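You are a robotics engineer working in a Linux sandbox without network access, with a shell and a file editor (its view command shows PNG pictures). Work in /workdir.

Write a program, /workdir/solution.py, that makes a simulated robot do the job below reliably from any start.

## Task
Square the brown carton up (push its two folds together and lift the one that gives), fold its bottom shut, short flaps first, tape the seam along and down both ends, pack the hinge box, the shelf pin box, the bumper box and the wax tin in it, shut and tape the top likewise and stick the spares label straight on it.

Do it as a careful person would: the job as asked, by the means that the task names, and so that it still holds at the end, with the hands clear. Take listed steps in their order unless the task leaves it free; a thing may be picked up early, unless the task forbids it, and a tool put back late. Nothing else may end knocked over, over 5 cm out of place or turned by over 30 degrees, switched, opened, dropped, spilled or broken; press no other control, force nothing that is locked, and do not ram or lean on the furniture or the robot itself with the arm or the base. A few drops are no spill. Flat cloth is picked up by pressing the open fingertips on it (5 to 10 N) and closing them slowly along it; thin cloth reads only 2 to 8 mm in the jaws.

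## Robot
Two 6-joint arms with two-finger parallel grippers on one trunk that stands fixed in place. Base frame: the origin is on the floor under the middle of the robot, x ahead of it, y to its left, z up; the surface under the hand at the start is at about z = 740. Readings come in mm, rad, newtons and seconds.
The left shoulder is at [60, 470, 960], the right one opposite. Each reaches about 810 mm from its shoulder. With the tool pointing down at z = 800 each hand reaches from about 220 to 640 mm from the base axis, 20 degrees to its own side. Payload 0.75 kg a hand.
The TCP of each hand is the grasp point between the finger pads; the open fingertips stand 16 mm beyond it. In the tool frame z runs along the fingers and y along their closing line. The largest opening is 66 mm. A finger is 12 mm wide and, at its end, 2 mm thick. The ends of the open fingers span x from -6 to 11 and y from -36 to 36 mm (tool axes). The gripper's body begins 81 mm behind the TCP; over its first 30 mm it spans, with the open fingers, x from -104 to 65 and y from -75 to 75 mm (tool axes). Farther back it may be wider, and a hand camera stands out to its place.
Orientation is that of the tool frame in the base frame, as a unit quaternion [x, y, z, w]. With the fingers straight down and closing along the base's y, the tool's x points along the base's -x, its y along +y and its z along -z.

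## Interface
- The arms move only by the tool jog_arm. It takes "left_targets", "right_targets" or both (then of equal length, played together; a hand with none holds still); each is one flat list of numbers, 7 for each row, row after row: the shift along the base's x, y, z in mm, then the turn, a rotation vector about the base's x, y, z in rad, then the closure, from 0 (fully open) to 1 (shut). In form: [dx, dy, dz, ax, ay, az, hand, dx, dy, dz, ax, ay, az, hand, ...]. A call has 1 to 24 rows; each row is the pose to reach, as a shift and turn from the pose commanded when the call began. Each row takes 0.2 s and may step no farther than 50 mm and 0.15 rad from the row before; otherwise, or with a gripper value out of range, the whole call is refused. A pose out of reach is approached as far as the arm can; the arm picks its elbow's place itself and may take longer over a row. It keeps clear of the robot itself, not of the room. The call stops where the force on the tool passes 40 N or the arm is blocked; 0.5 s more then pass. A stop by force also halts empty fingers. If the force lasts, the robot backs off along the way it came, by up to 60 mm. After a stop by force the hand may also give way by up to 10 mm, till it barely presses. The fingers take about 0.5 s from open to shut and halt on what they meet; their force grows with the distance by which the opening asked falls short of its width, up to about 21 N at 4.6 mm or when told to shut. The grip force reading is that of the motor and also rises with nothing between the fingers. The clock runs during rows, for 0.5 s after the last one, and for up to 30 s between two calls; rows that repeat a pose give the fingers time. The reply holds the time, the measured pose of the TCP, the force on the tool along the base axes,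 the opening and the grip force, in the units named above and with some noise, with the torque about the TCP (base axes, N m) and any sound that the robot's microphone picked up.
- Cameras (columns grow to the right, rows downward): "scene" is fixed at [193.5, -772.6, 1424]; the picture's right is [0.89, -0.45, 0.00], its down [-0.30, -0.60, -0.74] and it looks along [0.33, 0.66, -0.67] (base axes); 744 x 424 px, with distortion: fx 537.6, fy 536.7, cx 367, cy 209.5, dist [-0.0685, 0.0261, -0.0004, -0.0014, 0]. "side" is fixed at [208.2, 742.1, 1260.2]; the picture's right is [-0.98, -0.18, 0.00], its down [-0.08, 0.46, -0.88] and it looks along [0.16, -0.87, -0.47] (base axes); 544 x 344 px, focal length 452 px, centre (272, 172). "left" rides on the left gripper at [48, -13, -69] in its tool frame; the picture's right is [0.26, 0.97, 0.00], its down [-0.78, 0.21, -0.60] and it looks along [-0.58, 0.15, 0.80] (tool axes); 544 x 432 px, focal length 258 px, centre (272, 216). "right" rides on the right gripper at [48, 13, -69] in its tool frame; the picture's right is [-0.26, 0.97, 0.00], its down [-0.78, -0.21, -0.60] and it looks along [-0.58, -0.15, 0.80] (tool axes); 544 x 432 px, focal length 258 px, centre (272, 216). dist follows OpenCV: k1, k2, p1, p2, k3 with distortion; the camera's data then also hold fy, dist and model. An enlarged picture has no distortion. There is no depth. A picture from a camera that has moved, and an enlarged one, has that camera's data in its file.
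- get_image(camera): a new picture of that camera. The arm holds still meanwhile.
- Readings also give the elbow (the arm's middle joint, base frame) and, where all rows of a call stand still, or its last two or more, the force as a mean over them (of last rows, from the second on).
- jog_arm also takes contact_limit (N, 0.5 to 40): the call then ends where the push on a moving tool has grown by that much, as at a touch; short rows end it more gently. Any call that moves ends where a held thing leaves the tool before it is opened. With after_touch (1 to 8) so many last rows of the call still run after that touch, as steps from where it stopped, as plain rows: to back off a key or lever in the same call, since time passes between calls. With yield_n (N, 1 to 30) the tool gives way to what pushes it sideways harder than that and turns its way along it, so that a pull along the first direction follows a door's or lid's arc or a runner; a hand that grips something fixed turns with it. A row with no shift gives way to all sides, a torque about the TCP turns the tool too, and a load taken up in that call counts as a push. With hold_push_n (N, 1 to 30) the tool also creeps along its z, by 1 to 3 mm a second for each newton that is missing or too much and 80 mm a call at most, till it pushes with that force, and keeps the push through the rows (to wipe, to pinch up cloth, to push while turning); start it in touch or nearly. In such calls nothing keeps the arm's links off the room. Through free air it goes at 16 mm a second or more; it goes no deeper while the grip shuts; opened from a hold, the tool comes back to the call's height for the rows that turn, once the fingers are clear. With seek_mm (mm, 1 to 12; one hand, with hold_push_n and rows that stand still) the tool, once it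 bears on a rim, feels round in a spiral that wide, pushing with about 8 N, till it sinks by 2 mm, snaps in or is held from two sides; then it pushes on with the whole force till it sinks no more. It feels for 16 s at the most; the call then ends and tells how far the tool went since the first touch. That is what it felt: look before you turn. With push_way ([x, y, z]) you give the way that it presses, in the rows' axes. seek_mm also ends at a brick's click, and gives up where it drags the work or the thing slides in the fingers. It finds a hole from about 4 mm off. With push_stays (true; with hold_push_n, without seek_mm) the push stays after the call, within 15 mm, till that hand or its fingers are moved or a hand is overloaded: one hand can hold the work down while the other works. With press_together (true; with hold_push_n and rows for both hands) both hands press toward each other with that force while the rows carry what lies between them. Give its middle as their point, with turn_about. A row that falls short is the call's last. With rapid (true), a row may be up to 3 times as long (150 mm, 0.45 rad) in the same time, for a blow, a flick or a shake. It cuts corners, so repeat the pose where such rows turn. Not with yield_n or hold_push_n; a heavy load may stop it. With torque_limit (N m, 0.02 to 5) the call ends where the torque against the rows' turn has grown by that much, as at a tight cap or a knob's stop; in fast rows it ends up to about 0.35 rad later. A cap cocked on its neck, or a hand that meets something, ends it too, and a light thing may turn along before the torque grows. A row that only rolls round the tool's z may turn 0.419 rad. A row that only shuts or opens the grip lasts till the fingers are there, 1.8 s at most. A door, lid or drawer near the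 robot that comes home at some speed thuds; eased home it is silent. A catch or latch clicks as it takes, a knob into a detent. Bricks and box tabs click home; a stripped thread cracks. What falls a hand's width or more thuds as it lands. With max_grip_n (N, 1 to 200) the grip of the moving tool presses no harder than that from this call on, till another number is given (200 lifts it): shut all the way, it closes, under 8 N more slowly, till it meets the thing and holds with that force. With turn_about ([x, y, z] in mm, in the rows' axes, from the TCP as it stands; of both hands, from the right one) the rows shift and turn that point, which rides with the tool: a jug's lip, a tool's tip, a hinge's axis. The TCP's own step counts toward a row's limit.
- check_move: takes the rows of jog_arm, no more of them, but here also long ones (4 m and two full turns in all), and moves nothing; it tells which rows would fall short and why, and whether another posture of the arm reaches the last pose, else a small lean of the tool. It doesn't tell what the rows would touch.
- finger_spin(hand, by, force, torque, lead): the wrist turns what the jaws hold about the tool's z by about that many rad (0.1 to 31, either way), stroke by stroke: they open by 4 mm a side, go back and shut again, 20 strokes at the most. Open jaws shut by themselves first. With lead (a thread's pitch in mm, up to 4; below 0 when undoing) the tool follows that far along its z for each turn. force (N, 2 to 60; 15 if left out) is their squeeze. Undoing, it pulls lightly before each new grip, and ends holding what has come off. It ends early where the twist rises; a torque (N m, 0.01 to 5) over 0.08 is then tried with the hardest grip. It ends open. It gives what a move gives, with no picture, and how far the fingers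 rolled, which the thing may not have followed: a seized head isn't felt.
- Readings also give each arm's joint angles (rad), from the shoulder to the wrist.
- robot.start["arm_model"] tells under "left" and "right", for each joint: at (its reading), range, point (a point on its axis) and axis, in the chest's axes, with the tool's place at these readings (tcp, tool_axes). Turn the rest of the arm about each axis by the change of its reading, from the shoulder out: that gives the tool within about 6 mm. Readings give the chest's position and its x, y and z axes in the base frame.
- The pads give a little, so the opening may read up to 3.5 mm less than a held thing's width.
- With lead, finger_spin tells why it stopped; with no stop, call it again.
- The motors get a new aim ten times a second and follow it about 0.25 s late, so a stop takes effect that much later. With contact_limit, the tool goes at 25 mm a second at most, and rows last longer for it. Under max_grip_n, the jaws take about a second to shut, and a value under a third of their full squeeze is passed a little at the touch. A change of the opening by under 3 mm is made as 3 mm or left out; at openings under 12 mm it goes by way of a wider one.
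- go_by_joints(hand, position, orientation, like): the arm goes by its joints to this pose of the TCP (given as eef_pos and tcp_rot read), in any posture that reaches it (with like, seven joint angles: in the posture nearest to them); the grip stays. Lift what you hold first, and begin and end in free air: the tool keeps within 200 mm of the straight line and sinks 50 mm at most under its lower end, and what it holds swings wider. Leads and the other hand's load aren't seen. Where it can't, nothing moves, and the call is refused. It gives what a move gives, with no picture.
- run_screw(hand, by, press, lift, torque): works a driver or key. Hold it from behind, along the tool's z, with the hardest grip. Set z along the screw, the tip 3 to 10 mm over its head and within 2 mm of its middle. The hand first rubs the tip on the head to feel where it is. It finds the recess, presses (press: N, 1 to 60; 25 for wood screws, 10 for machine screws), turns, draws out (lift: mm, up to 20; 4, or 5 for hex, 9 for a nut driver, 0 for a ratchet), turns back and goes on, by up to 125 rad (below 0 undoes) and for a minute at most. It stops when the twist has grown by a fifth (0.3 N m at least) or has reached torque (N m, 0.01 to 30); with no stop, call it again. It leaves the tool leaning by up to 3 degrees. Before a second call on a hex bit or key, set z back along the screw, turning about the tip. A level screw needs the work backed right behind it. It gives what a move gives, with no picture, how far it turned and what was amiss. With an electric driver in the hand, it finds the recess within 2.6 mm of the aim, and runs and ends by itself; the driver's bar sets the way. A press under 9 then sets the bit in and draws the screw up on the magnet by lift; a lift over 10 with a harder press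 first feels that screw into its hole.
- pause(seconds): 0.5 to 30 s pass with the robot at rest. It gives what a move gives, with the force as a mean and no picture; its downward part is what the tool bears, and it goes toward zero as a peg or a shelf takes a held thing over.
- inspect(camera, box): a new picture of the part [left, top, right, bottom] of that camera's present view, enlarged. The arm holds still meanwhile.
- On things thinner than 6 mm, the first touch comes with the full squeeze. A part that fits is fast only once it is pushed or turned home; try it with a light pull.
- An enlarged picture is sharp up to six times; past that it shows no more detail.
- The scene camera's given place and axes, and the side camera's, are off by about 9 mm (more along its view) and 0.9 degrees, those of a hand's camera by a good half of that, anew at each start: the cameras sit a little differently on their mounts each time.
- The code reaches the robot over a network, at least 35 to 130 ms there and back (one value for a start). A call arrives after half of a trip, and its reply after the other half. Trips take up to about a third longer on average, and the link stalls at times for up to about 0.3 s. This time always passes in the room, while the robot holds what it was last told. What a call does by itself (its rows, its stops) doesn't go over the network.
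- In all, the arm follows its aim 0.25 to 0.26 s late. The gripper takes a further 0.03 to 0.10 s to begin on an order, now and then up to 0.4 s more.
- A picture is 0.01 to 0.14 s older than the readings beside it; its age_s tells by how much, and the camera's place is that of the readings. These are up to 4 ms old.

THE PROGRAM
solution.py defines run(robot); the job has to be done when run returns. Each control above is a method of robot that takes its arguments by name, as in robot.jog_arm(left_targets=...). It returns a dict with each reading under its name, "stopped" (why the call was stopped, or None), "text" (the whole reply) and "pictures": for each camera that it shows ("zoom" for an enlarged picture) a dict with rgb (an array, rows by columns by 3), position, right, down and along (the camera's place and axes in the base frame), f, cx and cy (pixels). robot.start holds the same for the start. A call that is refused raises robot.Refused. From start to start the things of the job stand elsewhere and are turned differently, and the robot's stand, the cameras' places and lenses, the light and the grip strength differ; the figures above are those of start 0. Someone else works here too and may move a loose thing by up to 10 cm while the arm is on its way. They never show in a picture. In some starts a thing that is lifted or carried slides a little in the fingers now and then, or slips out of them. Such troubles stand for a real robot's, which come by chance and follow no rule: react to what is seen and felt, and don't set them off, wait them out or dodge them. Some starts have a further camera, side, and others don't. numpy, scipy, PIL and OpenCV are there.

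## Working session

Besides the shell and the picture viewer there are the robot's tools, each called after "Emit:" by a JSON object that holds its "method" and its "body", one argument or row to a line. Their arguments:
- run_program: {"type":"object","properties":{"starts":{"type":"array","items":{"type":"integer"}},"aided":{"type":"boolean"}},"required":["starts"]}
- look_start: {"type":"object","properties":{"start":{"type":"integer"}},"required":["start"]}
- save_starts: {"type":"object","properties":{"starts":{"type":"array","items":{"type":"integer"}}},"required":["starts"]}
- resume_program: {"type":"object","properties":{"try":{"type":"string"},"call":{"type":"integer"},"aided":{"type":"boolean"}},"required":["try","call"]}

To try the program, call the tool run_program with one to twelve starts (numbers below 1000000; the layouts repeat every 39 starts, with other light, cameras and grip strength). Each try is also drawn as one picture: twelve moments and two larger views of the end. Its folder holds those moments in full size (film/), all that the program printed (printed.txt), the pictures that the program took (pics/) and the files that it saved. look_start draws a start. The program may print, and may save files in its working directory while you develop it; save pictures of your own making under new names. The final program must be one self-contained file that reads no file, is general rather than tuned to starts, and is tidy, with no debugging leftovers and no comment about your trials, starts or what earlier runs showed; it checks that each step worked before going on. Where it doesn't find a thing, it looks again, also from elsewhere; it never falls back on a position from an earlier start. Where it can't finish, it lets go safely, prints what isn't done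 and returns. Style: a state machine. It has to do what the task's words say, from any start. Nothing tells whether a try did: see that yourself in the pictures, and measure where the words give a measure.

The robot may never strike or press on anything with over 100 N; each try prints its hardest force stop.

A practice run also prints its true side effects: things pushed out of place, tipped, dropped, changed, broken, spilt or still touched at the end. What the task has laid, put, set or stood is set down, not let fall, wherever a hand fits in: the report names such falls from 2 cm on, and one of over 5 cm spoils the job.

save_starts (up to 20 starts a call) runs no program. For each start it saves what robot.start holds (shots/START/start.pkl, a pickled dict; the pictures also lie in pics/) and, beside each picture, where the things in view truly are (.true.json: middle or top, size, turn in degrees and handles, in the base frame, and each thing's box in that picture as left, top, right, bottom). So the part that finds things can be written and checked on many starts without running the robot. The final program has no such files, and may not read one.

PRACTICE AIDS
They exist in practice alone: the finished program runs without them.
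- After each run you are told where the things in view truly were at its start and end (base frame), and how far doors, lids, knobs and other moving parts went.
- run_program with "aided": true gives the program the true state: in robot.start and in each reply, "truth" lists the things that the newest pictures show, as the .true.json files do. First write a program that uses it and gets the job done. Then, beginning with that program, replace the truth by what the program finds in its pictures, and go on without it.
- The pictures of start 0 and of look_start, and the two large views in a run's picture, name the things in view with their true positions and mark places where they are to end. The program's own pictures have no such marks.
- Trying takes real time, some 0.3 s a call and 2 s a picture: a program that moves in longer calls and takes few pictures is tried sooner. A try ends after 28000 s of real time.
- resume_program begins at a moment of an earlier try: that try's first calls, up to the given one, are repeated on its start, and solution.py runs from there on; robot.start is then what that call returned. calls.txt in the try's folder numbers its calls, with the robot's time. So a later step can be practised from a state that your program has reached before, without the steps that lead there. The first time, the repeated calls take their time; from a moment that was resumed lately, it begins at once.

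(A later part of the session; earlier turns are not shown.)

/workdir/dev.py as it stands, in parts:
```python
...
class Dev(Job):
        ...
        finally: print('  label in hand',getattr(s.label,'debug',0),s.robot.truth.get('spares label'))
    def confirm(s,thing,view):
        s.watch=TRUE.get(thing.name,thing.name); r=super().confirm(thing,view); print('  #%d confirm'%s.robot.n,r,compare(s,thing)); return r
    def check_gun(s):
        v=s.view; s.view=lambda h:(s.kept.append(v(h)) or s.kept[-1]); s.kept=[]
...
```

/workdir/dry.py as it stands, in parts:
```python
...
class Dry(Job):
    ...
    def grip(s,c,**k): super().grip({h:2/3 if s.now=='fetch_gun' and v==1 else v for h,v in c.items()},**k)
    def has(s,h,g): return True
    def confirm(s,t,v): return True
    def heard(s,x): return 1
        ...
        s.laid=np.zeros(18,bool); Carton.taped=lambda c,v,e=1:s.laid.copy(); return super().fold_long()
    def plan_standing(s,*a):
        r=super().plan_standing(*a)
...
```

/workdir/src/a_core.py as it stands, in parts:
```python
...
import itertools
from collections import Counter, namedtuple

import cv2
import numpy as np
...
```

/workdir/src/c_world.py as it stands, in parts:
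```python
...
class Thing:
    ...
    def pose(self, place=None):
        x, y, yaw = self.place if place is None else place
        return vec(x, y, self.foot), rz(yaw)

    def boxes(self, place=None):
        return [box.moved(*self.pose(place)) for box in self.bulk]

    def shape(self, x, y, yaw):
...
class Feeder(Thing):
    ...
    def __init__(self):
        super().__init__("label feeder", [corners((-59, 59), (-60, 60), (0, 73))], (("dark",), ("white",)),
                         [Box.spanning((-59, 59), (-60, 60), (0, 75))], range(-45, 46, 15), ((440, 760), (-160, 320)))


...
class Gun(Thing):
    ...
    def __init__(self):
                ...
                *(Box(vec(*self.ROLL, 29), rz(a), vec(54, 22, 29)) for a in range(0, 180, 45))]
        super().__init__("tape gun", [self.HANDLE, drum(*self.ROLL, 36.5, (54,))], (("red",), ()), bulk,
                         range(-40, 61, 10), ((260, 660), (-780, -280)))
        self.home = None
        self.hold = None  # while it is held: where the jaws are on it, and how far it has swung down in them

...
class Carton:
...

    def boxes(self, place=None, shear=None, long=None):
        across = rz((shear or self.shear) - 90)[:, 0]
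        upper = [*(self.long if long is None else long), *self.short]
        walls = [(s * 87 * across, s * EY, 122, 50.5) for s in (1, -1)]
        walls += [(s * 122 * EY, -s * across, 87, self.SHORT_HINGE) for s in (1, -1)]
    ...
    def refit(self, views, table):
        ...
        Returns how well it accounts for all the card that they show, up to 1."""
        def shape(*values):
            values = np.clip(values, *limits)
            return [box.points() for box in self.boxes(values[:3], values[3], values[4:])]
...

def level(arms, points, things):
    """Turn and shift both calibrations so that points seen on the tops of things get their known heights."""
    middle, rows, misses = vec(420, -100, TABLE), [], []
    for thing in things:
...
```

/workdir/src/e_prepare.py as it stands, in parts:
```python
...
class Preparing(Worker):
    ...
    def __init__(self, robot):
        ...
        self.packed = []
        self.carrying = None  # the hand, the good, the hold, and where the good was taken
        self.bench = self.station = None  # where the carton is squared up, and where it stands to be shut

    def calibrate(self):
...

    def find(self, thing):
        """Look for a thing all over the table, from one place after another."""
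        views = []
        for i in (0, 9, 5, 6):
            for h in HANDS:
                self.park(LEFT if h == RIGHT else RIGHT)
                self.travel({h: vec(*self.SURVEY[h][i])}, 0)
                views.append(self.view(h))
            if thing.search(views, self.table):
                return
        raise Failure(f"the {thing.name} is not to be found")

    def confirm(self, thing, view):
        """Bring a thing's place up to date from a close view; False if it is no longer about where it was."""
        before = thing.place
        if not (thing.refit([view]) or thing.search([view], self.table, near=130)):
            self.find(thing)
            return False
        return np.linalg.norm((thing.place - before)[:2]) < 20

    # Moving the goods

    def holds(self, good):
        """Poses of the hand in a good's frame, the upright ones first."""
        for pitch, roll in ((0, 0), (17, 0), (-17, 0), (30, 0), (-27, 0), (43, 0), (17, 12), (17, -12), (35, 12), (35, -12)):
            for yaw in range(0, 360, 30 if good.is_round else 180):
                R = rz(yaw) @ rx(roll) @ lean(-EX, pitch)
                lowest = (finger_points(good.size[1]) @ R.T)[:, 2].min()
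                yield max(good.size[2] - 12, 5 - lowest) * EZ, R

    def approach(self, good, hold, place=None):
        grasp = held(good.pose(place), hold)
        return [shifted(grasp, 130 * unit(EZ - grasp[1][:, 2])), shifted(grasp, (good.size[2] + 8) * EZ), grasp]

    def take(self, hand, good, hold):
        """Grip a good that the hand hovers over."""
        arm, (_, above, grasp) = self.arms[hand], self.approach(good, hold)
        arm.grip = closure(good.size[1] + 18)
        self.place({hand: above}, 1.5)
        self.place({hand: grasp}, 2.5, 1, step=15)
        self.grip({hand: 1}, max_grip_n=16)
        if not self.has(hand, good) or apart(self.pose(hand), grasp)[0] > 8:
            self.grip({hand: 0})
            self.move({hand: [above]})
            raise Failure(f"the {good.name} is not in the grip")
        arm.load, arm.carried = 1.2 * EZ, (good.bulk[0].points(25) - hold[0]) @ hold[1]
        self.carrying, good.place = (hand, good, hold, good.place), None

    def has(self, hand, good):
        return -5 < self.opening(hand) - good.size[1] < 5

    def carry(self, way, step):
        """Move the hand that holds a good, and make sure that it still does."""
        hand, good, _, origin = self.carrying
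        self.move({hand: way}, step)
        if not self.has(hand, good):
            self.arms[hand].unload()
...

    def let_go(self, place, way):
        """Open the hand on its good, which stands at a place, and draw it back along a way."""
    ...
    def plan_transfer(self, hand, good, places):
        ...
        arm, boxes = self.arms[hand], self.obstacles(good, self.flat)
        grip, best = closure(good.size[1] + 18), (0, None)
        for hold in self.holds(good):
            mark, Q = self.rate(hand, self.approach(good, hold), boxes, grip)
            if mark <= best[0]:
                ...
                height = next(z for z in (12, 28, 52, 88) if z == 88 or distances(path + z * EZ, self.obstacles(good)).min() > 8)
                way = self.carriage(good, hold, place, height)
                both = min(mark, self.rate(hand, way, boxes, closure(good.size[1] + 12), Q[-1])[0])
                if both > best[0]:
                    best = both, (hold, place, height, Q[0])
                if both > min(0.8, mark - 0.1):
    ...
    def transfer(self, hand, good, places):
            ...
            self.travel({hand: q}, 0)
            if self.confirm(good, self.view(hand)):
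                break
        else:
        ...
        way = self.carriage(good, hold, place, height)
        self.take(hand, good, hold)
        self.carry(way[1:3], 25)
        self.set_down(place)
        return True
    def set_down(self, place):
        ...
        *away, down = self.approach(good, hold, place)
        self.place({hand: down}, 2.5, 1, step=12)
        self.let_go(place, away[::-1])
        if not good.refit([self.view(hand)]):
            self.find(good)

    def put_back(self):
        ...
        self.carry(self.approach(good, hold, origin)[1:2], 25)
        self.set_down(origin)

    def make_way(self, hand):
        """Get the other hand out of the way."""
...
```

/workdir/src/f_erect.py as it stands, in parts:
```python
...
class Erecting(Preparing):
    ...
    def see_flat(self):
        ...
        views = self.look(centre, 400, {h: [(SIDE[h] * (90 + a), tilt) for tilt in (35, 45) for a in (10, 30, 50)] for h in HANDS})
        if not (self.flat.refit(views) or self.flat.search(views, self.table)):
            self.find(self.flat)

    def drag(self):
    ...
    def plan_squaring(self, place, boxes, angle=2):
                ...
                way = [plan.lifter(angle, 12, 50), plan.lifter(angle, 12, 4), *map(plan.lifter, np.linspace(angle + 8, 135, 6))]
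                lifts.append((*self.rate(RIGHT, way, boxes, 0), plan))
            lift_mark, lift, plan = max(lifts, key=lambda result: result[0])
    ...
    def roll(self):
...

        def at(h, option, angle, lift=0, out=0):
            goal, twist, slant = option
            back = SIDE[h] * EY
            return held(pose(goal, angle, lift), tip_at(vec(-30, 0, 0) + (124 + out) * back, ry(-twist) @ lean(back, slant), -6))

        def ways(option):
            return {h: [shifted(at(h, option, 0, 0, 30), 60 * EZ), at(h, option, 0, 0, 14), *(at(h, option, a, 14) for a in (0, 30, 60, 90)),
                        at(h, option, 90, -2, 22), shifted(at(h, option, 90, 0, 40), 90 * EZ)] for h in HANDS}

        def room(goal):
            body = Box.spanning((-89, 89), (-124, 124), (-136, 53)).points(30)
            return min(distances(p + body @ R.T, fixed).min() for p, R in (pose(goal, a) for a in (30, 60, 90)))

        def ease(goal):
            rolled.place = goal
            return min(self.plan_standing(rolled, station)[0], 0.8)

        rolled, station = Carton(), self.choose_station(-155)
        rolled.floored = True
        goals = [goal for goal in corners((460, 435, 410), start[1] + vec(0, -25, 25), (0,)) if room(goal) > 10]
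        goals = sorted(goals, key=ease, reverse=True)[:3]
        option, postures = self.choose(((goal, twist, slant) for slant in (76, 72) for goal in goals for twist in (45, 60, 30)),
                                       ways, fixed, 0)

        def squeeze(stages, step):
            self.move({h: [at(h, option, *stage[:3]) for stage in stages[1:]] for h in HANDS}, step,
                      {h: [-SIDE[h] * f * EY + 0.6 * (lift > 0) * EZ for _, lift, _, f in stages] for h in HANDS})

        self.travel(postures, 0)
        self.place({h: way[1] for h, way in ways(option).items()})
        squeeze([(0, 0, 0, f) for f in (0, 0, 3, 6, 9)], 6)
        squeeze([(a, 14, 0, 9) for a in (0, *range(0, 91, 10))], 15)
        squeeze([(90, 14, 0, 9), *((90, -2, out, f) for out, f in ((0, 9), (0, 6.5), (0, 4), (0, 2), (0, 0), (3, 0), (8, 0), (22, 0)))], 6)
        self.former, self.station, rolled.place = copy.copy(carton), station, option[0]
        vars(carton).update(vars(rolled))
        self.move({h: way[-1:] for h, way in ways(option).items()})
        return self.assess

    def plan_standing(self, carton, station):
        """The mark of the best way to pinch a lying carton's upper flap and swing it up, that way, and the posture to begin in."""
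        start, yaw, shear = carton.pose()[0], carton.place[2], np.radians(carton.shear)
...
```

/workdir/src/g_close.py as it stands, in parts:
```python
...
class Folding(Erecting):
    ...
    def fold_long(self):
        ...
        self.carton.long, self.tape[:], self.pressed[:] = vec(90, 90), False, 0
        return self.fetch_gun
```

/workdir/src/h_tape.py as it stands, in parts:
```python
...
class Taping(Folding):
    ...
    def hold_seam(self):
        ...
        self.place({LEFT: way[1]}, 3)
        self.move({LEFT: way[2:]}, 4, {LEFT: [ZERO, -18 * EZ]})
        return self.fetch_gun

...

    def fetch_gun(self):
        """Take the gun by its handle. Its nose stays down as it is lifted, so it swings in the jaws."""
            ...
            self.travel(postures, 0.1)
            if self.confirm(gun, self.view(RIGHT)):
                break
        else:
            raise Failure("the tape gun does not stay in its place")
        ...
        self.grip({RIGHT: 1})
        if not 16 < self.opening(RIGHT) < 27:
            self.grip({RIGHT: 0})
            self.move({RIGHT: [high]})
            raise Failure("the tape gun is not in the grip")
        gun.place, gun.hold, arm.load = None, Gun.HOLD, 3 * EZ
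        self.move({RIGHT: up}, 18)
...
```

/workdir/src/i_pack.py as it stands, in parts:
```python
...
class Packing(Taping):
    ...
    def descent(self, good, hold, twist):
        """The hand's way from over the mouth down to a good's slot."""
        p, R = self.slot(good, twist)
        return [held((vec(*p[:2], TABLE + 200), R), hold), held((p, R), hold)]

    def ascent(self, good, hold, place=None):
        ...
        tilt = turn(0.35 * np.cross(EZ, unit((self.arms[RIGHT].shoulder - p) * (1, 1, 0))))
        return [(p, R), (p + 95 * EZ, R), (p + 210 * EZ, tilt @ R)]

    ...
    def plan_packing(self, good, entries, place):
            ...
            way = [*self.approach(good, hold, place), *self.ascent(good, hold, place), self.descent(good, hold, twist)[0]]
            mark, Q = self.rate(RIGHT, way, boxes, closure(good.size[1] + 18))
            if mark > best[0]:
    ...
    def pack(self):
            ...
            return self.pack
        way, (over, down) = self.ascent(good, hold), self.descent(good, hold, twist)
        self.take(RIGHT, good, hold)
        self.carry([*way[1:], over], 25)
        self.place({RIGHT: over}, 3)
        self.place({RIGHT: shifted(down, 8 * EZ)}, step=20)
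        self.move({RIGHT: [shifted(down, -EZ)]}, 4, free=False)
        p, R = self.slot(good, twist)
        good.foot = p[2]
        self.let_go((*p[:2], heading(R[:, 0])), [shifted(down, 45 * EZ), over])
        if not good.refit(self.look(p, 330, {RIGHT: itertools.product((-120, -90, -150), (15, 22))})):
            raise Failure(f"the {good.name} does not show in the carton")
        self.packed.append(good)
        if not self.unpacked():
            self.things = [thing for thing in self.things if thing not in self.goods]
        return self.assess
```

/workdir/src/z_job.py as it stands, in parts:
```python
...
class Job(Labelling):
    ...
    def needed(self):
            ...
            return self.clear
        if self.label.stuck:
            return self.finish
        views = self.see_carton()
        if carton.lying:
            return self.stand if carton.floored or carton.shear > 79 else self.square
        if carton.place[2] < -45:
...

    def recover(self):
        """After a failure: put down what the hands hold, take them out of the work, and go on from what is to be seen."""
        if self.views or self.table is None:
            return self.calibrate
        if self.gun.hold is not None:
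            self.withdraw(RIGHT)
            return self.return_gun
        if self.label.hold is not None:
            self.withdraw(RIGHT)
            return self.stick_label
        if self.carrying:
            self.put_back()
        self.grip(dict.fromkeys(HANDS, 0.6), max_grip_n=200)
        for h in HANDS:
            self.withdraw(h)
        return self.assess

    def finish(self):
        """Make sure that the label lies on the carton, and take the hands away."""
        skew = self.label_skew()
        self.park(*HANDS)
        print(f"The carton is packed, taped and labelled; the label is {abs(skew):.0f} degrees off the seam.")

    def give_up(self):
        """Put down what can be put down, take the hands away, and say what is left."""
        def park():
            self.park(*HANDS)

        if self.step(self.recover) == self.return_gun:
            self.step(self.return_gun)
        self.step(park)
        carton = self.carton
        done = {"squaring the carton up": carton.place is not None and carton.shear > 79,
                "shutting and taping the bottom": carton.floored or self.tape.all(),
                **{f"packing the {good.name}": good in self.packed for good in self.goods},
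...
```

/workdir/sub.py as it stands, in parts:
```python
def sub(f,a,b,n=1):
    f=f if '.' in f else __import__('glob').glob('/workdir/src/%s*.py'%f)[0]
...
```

```bash
cd /workdir; cat > t.py <<'EOF'
from sub import sub
def between(f,a,b,new):
    import glob; f=glob.glob('/workdir/src/%s*.py'%f)[0]; s=open(f).read(); i=s.index(a); j=s.index(b,i) if b else len(s); open(f,'w').write(s[:i]+new+s[j:])
# ---- world
sub('c_','''        x, y, yaw = self.place if place is None else place
        return vec(x, y, self.foot), rz(yaw)

    def boxes(self, place=None):
        return [box.moved(*self.pose(place)) for box in self.bulk]
''','''        """Where it is, or how it would stand on the table at a place."""
        x, y, yaw = self.place if place is None else place
        return vec(x, y, self.foot if place is None else TABLE), rz(yaw)

    def boxes(self, place=None):
        return [box.moved(*self.pose(place)) for box in self.bulk]
''')
sub('c_','''                         [Box.spanning((-59, 59), (-60, 60), (0, 75))], range(-45, 46, 15), ((440, 760), (-160, 320)))
''','''                         [Box.spanning((-59, 59), (-60, 60), (0, 75)), Box.spanning((-92, -55), (-46, 46), (66, 84))],
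                         range(-45, 46, 15), ((440, 760), (-160, 320)))

    def refit(self, views, starts=None):
        found = super().refit(views, starts)
        if found:
            self.place[2] = wrap(self.place[2] - 4, 90) + 4  # its outline is square
        return found
''')
sub('c_','''                         range(-40, 61, 10), ((260, 660), (-780, -280)))
        self.home = None
''','''                         range(0, 360, 10), ((220, 720), (-800, -250)))
        self.home, self.astray = None, False  # astray: the robot has left it elsewhere than at its home
''')
sub('c_','''        super().__init__("tape gun", [self.HANDLE''','''        super().__init__("tape gun", [self.HANDLE''')
sub('c_','''    def boxes(self, place=None, shear=None, long=None):
        across = rz((shear or self.shear) - 90)[:, 0]
        upper = [*(self.long if long is None else long), *self.short]
''','''    def boxes(self, place=None, shear=None, flaps=None):
        across = rz((shear or self.shear) - 90)[:, 0]
        upper = [*self.long, *self.short] if flaps is None else flaps
''')
between('c_','''        def shape(*values):
            values = np.clip(values, *limits)''','''

def level(''','''        def shape(*values, short=None):
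            values = np.clip(values, *limits)
            return [box.points() for box in self.boxes(values[:3], values[3], [*values[4:], *(self.short if short is None else short)])]

        def cover(solids):
            return sum(view.total(solids, image) for view, image in zip(views, images))

        images = [view.evidence(*self.COLOURS) * view.paint([table.top]) for view in views]
        squaring = self.lying and not self.floored
        limits = ((0, -999, self.place[2] - 40, 2 if squaring else 70, -75, -75), (999, 999, self.place[2] + 40, 112, 90, 90))
        starts = [(*(self.place + shift), shear, *self.long) for shift in corners(*[(0, -40, 40, -80, 80)] * 2, (0,))
                  for shear in (self.shear, *[15, 50, 85] * squaring)] + [(*self.place, self.shear, *self.long * 0.6)]
        steps = (8, 8, 4, 4 * (not self.floored), *[8 * (not self.lying)] * 2)
        values = np.clip(fit(views, shape, self.COLOURS, starts, steps, 5, table.top, vec(0, 0, 0, 5, 10, 10))[0], *limits)
        self.place, self.shear, self.long = values[:3], values[3], values[4:]
        if not self.lying:
            self.place[2] = wrap(self.place[2] + 45, 180) - 45
        if self.long[0] < 70:  # while it is open, the near flap shows only its edge or reaches out beyond the table
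            self.long[1] = self.long[0]
        for i in range(2 * (not self.lying and self.long[0] < 30)):
            options = [np.where(np.arange(2) == i, angle, self.short) for angle in (0, 30, 60)]
            gains = [cover(shape(*values, short=short)) - cover(shape(*values)) for short in options]
            self.gains = [*getattr(self, 'gains', [])[-1:], np.round(gains)]
            if max(gains) > 400:
                self.short = options[np.argmax(gains)]
        around = [drum(*self.place[:2], 230, (TABLE, TABLE + 200))]
        return cover(shape(*values)) / max(sum(view.total(around, np.maximum(image, 0)) for view, image in zip(views, images)), 2000)
''')
# ---- preparing
sub('e_','''        self.carrying = None  # the hand, the good, the hold, and where the good was taken
''','''        self.carrying = None  # the hand, the good, the hold, and where the good was taken
        self.lost = None  # a thing that is not where it should be
''')
between('e_','    def find(self, thing):','    # Moving the goods','''    def find(self, thing):
        """Look for a thing about where it was last, and then all over the table, from one place after another."""
        if thing.place is not None:
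            target = thing.pose()[0]
            for h, tilts in itertools.product(HANDS if target[1] > -100 else HANDS[::-1], ((15, 25, 35), (40, 50))):
                azimuth = heading(self.arms[h].shoulder - target)
                self.make_way(h)
                with suppress(Failure):
                    views = self.look(target, 340, {h: [(azimuth + a, tilt) for tilt in tilts for a in (0, 35, -35)]})
                    if thing.search(views, self.table, near=280):
                        return
        for i in (0, 9, 5, 6):
            views = []
            for h in HANDS:
                self.make_way(h)
                with suppress(Failure):
                    self.travel({h: vec(*self.SURVEY[h][i])}, 0)
                    views.append(self.view(h))
            if views and any(thing.search(part, self.table) for part in (views, views[:1], views[1:])):
                return
        raise Failure(f"the {thing.name} is not to be found")

    def confirm(self, thing, view, within=20):
        """Bring a thing's place up to date from a close view; False if it has moved."""
        before = thing.place
        if not (thing.refit([view]) or thing.search([view], self.table, near=130)):
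            self.lost = thing
            raise Failure(f"the {thing.name} is not where it was")
        if thing in self.goods and self.flat.place is not None:
            on_flat = distances(thing.boxes()[0].points(20), self.flat.boxes()).min() < -2
            thing.foot = TABLE + 11 * on_flat
            thing.refit([view])
        return np.linalg.norm((thing.place - before)[:2]) < within and abs(wrap(thing.place[2] - before[2], 180)) < within

    def reach(self, hand, thing, way):
        """Lower the open hand round a thing, after a last look that it is still there. way() gives the poses."""
        self.place({hand: way()[1]}, 1.5)
        high = way()[0]
        if not self.confirm(thing, self.view(hand), 9):
            self.move({hand: [high]})
            raise Failure(f"the {thing.name} has been moved")
        _, above, grasp = way()[:3]
        self.place({hand: above}, 1.5, 1)
        self.move({hand: [blend(above, grasp, 0.3)]}, 15)
        self.move({hand: [grasp]}, 15, contact_limit=14)
        if apart(self.pose(hand), grasp)[0] > 9:
            raise Failure(f"the fingers do not get round the {thing.name}")
        if apart(self.pose(hand), grasp)[0] > 2.5:
            self.move({hand: [grasp]})

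''')
sub('a_','from collections import Counter, namedtuple\n','from collections import Counter, namedtuple\nfrom contextlib import suppress\n')
between('e_','    def approach(self','    def let_go(','''    def approach(self, good, hold, place=None):
        grasp = held(good.pose(place), hold)
        return [shifted(grasp, 130 * unit(EZ - grasp[1][:, 2])), shifted(grasp, 44 * EZ), grasp]

    def take(self, hand, good, hold):
        """Grip a good that the hand hovers over."""
        arm = self.arms[hand]
        arm.grip = 0
        self.reach(hand, good, lambda: self.approach(good, hold))
        self.grip({hand: 1}, max_grip_n=16)
        if not self.has(hand, good):
            raise Failure(f"the {good.name} is not in the grip")
        arm.load, arm.carried = 1.2 * EZ, (good.bulk[0].points(25) - hold[0]) @ hold[1]
        self.carrying, good.place, good.foot = (hand, good, hold, good.place), None, TABLE

    def has(self, hand, good):
        return -5 < self.opening(hand) - good.size[1] < 5

    def carry(self, way, step, **options):
        """Move the hand that holds a good, and make sure that it still does."""
        hand, good, *_ = self.carrying
        self.move({hand: way}, step, **options)
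        if not self.has(hand, good):
            raise Failure(f"the {good.name} has slipped out of the grip")

''')
sub('e_','grip, best = closure(good.size[1] + 18), (0, None)','best = 0, None')
sub('e_','self.approach(good, hold), boxes, grip)','self.approach(good, hold), boxes, 0)')
sub('e_','''        way = self.carriage(good, hold, place, height)
        self.take(hand, good, hold)
        self.carry(way[1:3], 25)
''','''        self.take(hand, good, hold)
        self.carry([shifted(self.arms[hand].aim, height * EZ), shifted(held(good.pose(place), hold), height * EZ)], 25)
''')
sub('e_','''        if not good.refit([self.view(hand)]):
            self.find(good)
''','''        self.confirm(good, self.view(hand))
''')
sub('e_','''        self.place({hand: down}, 2.5, 1, step=12)
''','''        self.place({hand: shifted(down, 7 * EZ)}, 2.5, 1, step=15)
        self.carry([shifted(down, -EZ)], 4, free=False)
''')
# ---- roll
between('f_','''        def at(h, option, angle, lift=0, out=0):''','    def plan_standing','''        def at(h, option, angle, lift=0, out=0):
            slant, x, goal, twist = option
            back = SIDE[h] * EY
            return held(pose(goal, angle, lift), tip_at(x * EX + (124 + out) * back, ry(-twist) @ lean(back, slant), -6))

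        def ways(option):
            return {h: [shifted(at(h, option, 0, 0, 30), 60 * EZ), at(h, option, 0, 0, 14), *(at(h, option, a, 14) for a in (0, 30, 60, 90)),
                        at(h, option, 90, -2, 22), shifted(at(h, option, 90, 0, 40), 90 * EZ)] for h in HANDS}

        def room(goal):
            body = Box.spanning((-89, 89), (-124, 124), (-136, 53)).points(30)
            return min(distances(p + body @ R.T, fixed).min() for p, R in (pose(goal, a) for a in (30, 60, 90)))

        def ease(goal):
            rolled.place = goal
            return min(self.plan_standing(rolled, station)[0], 0.8)

        def squeeze(stages, step):
            self.move({h: [at(h, option, *stage[:3]) for stage in stages[1:]] for h in HANDS}, step,
                      {h: [-SIDE[h] * f * EY + 0.6 * (lift > 0) * EZ for _, lift, _, f in stages] for h in HANDS})
            return apart(*map(self.pose, HANDS))[0]

        rolled, station = Carton(), self.choose_station(-155)
        rolled.floored = True
        goals = corners((460, 435, 410), start[1] + vec(0, -25, 25, -50, 50, -75), (0,))
        goals = [(ease(goal), goal) for goal in goals if room(goal) > 10]
        goals = [goal for mark, goal in sorted(goals, key=lambda item: -item[0]) if mark > 0.3][:10]
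        option, postures = self.choose(itertools.product((79, 76), (-30, -50), goals, (45, 60, 30)), ways, fixed, 0)
        self.travel(postures, 0)
        self.place({h: way[1] for h, way in ways(option).items()})
        span = squeeze([(0, 0, 0, f) for f in (0, 0, 3, 6, 9)], 6)
        self.former, self.station, rolled.place = copy.copy(carton), station, option[2]
        vars(carton).update(vars(rolled))
        for angles in ((0, 0, 10, 20, 30), (30, 40, 50), (50, 60, 70), (70, 80, 90)):
            if squeeze([(a, 14, 0, 9) for a in angles], 15) < span - 16:
                self.move({h: [shifted(self.pose(h), 50 * SIDE[h] * EY + z * EZ) for z in (10, 50)] for h in HANDS}, 15, free=False)
                raise Failure("the carton has slipped from between the hands")
        squeeze([(90, 14, 0, 9), *((90, -2, out, f) for out, f in ((0, 9), (0, 6.5), (0, 4), (0, 2), (0, 0), (3, 0), (8, 0), (22, 0)))], 6)
        self.move({h: way[-1:] for h, way in ways(option).items()})
        return self.assess

''')
sub('f_','''        if not (self.flat.refit(views) or self.flat.search(views, self.table)):
            self.find(self.flat)
''','''        if not (self.flat.refit(views) or self.flat.search(views, self.table)):
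            self.find(self.flat)
''')
# ---- taping
between('h_','    def fetch_gun(self):','    def check_gun','''    def check_seam(self):
        self.see_carton([RIGHT])
        if self.carton.long.min() < 82:
            raise Failure("the long flaps are not held down")
        return self.fetch_gun

    def fetch_gun(self):
        """Take the gun by its handle. Gripped lightly, its nose stays down as it is lifted, so it swings in the jaws."""
        gun, arm = self.gun, self.arms[RIGHT]

        def way(twist):
            poses = [self.gun_swung(gun.place, pitch, Gun.HOLD) for pitch in (0, 12, 25, 37, 50)]
            poses = [shifted(poses[0], 150 * EZ), shifted(poses[0], 50 * EZ), *poses, shifted(poses[-1], 60 * EZ)]
            return [(p, rz(twist) @ R) for p, R in poses]

        for _ in range(3):
            twist, postures = self.choose((0, 4, -4, 8, -8), lambda twist: {RIGHT: way(twist)}, self.obstacles(gun), 0.1)
            self.travel(postures, 0.1)
            if self.confirm(gun, self.view(RIGHT)):
                break
        else:
            raise Failure("the tape gun does not stay in its place")
        self.reach(RIGHT, gun, lambda: way(twist))
        *swing, up = way(twist)[3:]
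        self.grip({RIGHT: 1}, max_grip_n=11)
        if not self.has_gun():
            raise Failure("the tape gun is not in the grip")
        if gun.home is None or not gun.astray and np.linalg.norm((gun.place - gun.home)[:2]) > 30:
            gun.home = gun.place
        gun.place, gun.hold, arm.load = None, Gun.HOLD, 2 * EZ
        self.move({RIGHT: swing}, 18)
        self.grip({RIGHT: 1}, max_grip_n=200)
        arm.load = 3 * EZ
        self.move({RIGHT: [up]}, 18)
        return self.return_gun if gun.astray else self.lay_tape

    def has_gun(self):
        return 16 < self.opening(RIGHT) < 27

''')
sub('h_','''        if not 16 < self.opening(RIGHT) < 27:
            self.arms[RIGHT].unload()
            self.gun.place, self.gun.hold = self.gun.home, None
            self.grip({RIGHT: 0})
            raise Failure''','''        if not self.has_gun():
            raise Failure''')
sub('h_','''        self.move({LEFT: way[2:]}, 4, {LEFT: [ZERO, -18 * EZ]})
        return self.fetch_gun''','''        self.move({LEFT: way[2:]}, 4, {LEFT: [ZERO, -18 * EZ]})
        return self.check_seam''')
sub('g_','        return self.fetch_gun','        return self.check_seam')
sub('h_','''        self.confirm(gun, self.view(RIGHT))
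        self.lift_off({LEFT: [20 * EZ, vec(0, 65, 90)]})
''','''        gun.astray = True
        self.confirm(gun, self.view(RIGHT))
        gun.astray = np.linalg.norm((gun.place - gun.home)[:2]) > 28 or abs(wrap(gun.place[2] - gun.home[2], 360)) > 20
        self.withdraw(LEFT)
''')
# ---- packing
between('i_','''        way, (over, down) = self.ascent(good, hold), self.descent(good, hold, twist)''','''        p, R = self.slot(good, twist)
        good.foot''','''        self.take(RIGHT, good, hold)
        self.carry([*self.ascent(good, hold, self.carrying[3])[1:], self.descent(good, hold, twist)[0]], 25)
        self.see_carton([LEFT])
        over, down = self.descent(good, hold, twist)
        self.place({RIGHT: over}, 3)
        self.carry([shifted(down, 10 * EZ)], 20, contact_limit=14)
        self.place({RIGHT: shifted(down, 8 * EZ)}, tries=1)
        self.carry([shifted(down, -EZ)], 4, free=False)
''')
sub('i_','TABLE + 200), R)','TABLE + 208), R)')
sub('i_','p + 210 * EZ','p + 220 * EZ')
sub('i_','self.rate(RIGHT, way, boxes, closure(good.size[1] + 18))','self.rate(RIGHT, way, boxes, 0)')
between('i_','''        if not good.refit(self.look(p, 330''',None,'''        if not good.refit(self.look(p, 330, {RIGHT: itertools.product((-120, -90, -150), (15, 22))})):
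            self.lost = good
            raise Failure(f"the {good.name} is not on the stack")
        self.stow(good)
        return self.assess

    def stow(self, good):
        """Count a good as packed. From then on it goes where the carton goes."""
        self.packed.append(good)
        if not self.unpacked():
            self.things = [thing for thing in self.things if thing not in self.goods]
''')
# ---- job
between('z_','    def recover(self):','    def finish','''    def recover(self):
        """After a failure: put down what the hands still hold, take them out of the work, and go on from what is to be seen."""
        if self.views or self.table is None:
            return self.calibrate
        if self.label.hold is not None:
            self.withdraw(RIGHT)
            return self.stick_label
        if self.gun.hold is not None or self.carrying:
            hand, thing, hold = self.carrying[:3] if self.carrying else (RIGHT, self.gun, self.gun.hand())
            self.grip({hand: 1}, max_grip_n=16 if self.carrying else 200)
            self.wait(1)
            if self.has(hand, thing) if self.carrying else self.has_gun():
                self.withdraw(hand)
                return self.put_back if self.carrying else self.return_gun
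            p, R = held(self.pose(hand), inverse(hold))
            self.arms[hand].unload()
            self.gun.astray |= thing is self.gun
            self.lost, thing.place, self.gun.hold, self.carrying = thing, vec(*p[:2], heading(R[:, 0])), None, None
        for h, arm in self.arms.items():
            if arm.grip == 1 and self.opening(h) > 1.5:
                self.grip({h: closure(self.opening(h) + 25)}, max_grip_n=200)
            arm.unload()
            self.withdraw(h)
        return self.seek if self.lost else self.assess

    def seek(self):
        """Find the thing that has been moved or has slipped."""
        thing = self.lost
        self.find(thing)
        self.lost = None
        if thing in self.goods and self.carton.floored and (np.abs(thing.place - self.carton.place)[:2] < (85, 120)).all():
            self.stow(thing)
        return self.assess

''')
sub('e_','''        self.set_down(origin)
''','''        self.set_down(origin)
        return self.assess
''')
sub('z_','''        if self.label.stuck:
            return self.finish
''','''        if self.label.stuck:
            return self.finish
        if self.gun.astray and self.failures["fetch_gun"] < 4:
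            return self.fetch_gun
''')
sub('z_','carton.floored or carton.shear > 79 else','carton.floored or carton.shear > 84 - self.failures["square"] else')
sub('z_','''        if self.step(self.recover) == self.return_gun:
            self.step(self.return_gun)
''','''        if (state := self.step(self.recover)) in (self.return_gun, self.put_back):
            self.step(state)
''')
sub('dev.py','def confirm(s,thing,view):','def confirm(s,thing,view,*a):'); sub('dev.py','super().confirm(thing,view)','super().confirm(thing,view,*a)')
sub('dry.py','def confirm(s,t,v): return True','def confirm(s,t,v,*a): return True')
sub('dry.py','def has(s,h,g): return True','def has(s,h,g): return True\n    def has_gun(s): return True')
EOF
python3 t.py && grep -n "withdraw" -A8 src/d_worker.py | head -12; python3 dry.py 110_start40/370,110_start42/383,110_start50/247,110_start52/249,110_start41/280 stand
```

```text
120:    def withdraw(self, hand):
121-        """Take a hand straight up, if it is down among the things."""
122-        arm = self.arms[hand]
123-        height = TABLE + 260 - arm.pose()[0][2]
124-        if height > 0:
125-            self.lift_off({hand: []})
126-            self.move({hand: [arm.pose(self.raised(hand, arm.q, min(height, 130)))]}, 20)
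127-
128-    def heard(self, sound):
===== 110_start40/370
   recover t=0
   assess t=0
   hold_seam t=7
     hold_seam 0 [0.97]
   check_seam t=11
   fetch_gun t=15
     fetch_gun 0 [0.94]
   lay_tape t=40
     lay_tape 0 [0.94]Traceback (most recent call last):
  File "/workdir/dry.py", line 85, in <module>
    try: dry(b,state,args[1] if len(args)>1 else None)
         ~~~^^^^^^^^^^^^^^^^^^^^^^^^^^^^^^^^^^^^^^^^^^
  File "/workdir/dry.py", line 78, in dry
    state=state()
  File "/workdir/dry.py", line 31, in lay_tape
    r=super().lay_tape(); s.laid[:10]=True; return r
                          ^^^^^^
AttributeError: 'Dry' object has no attribute 'laid'
```

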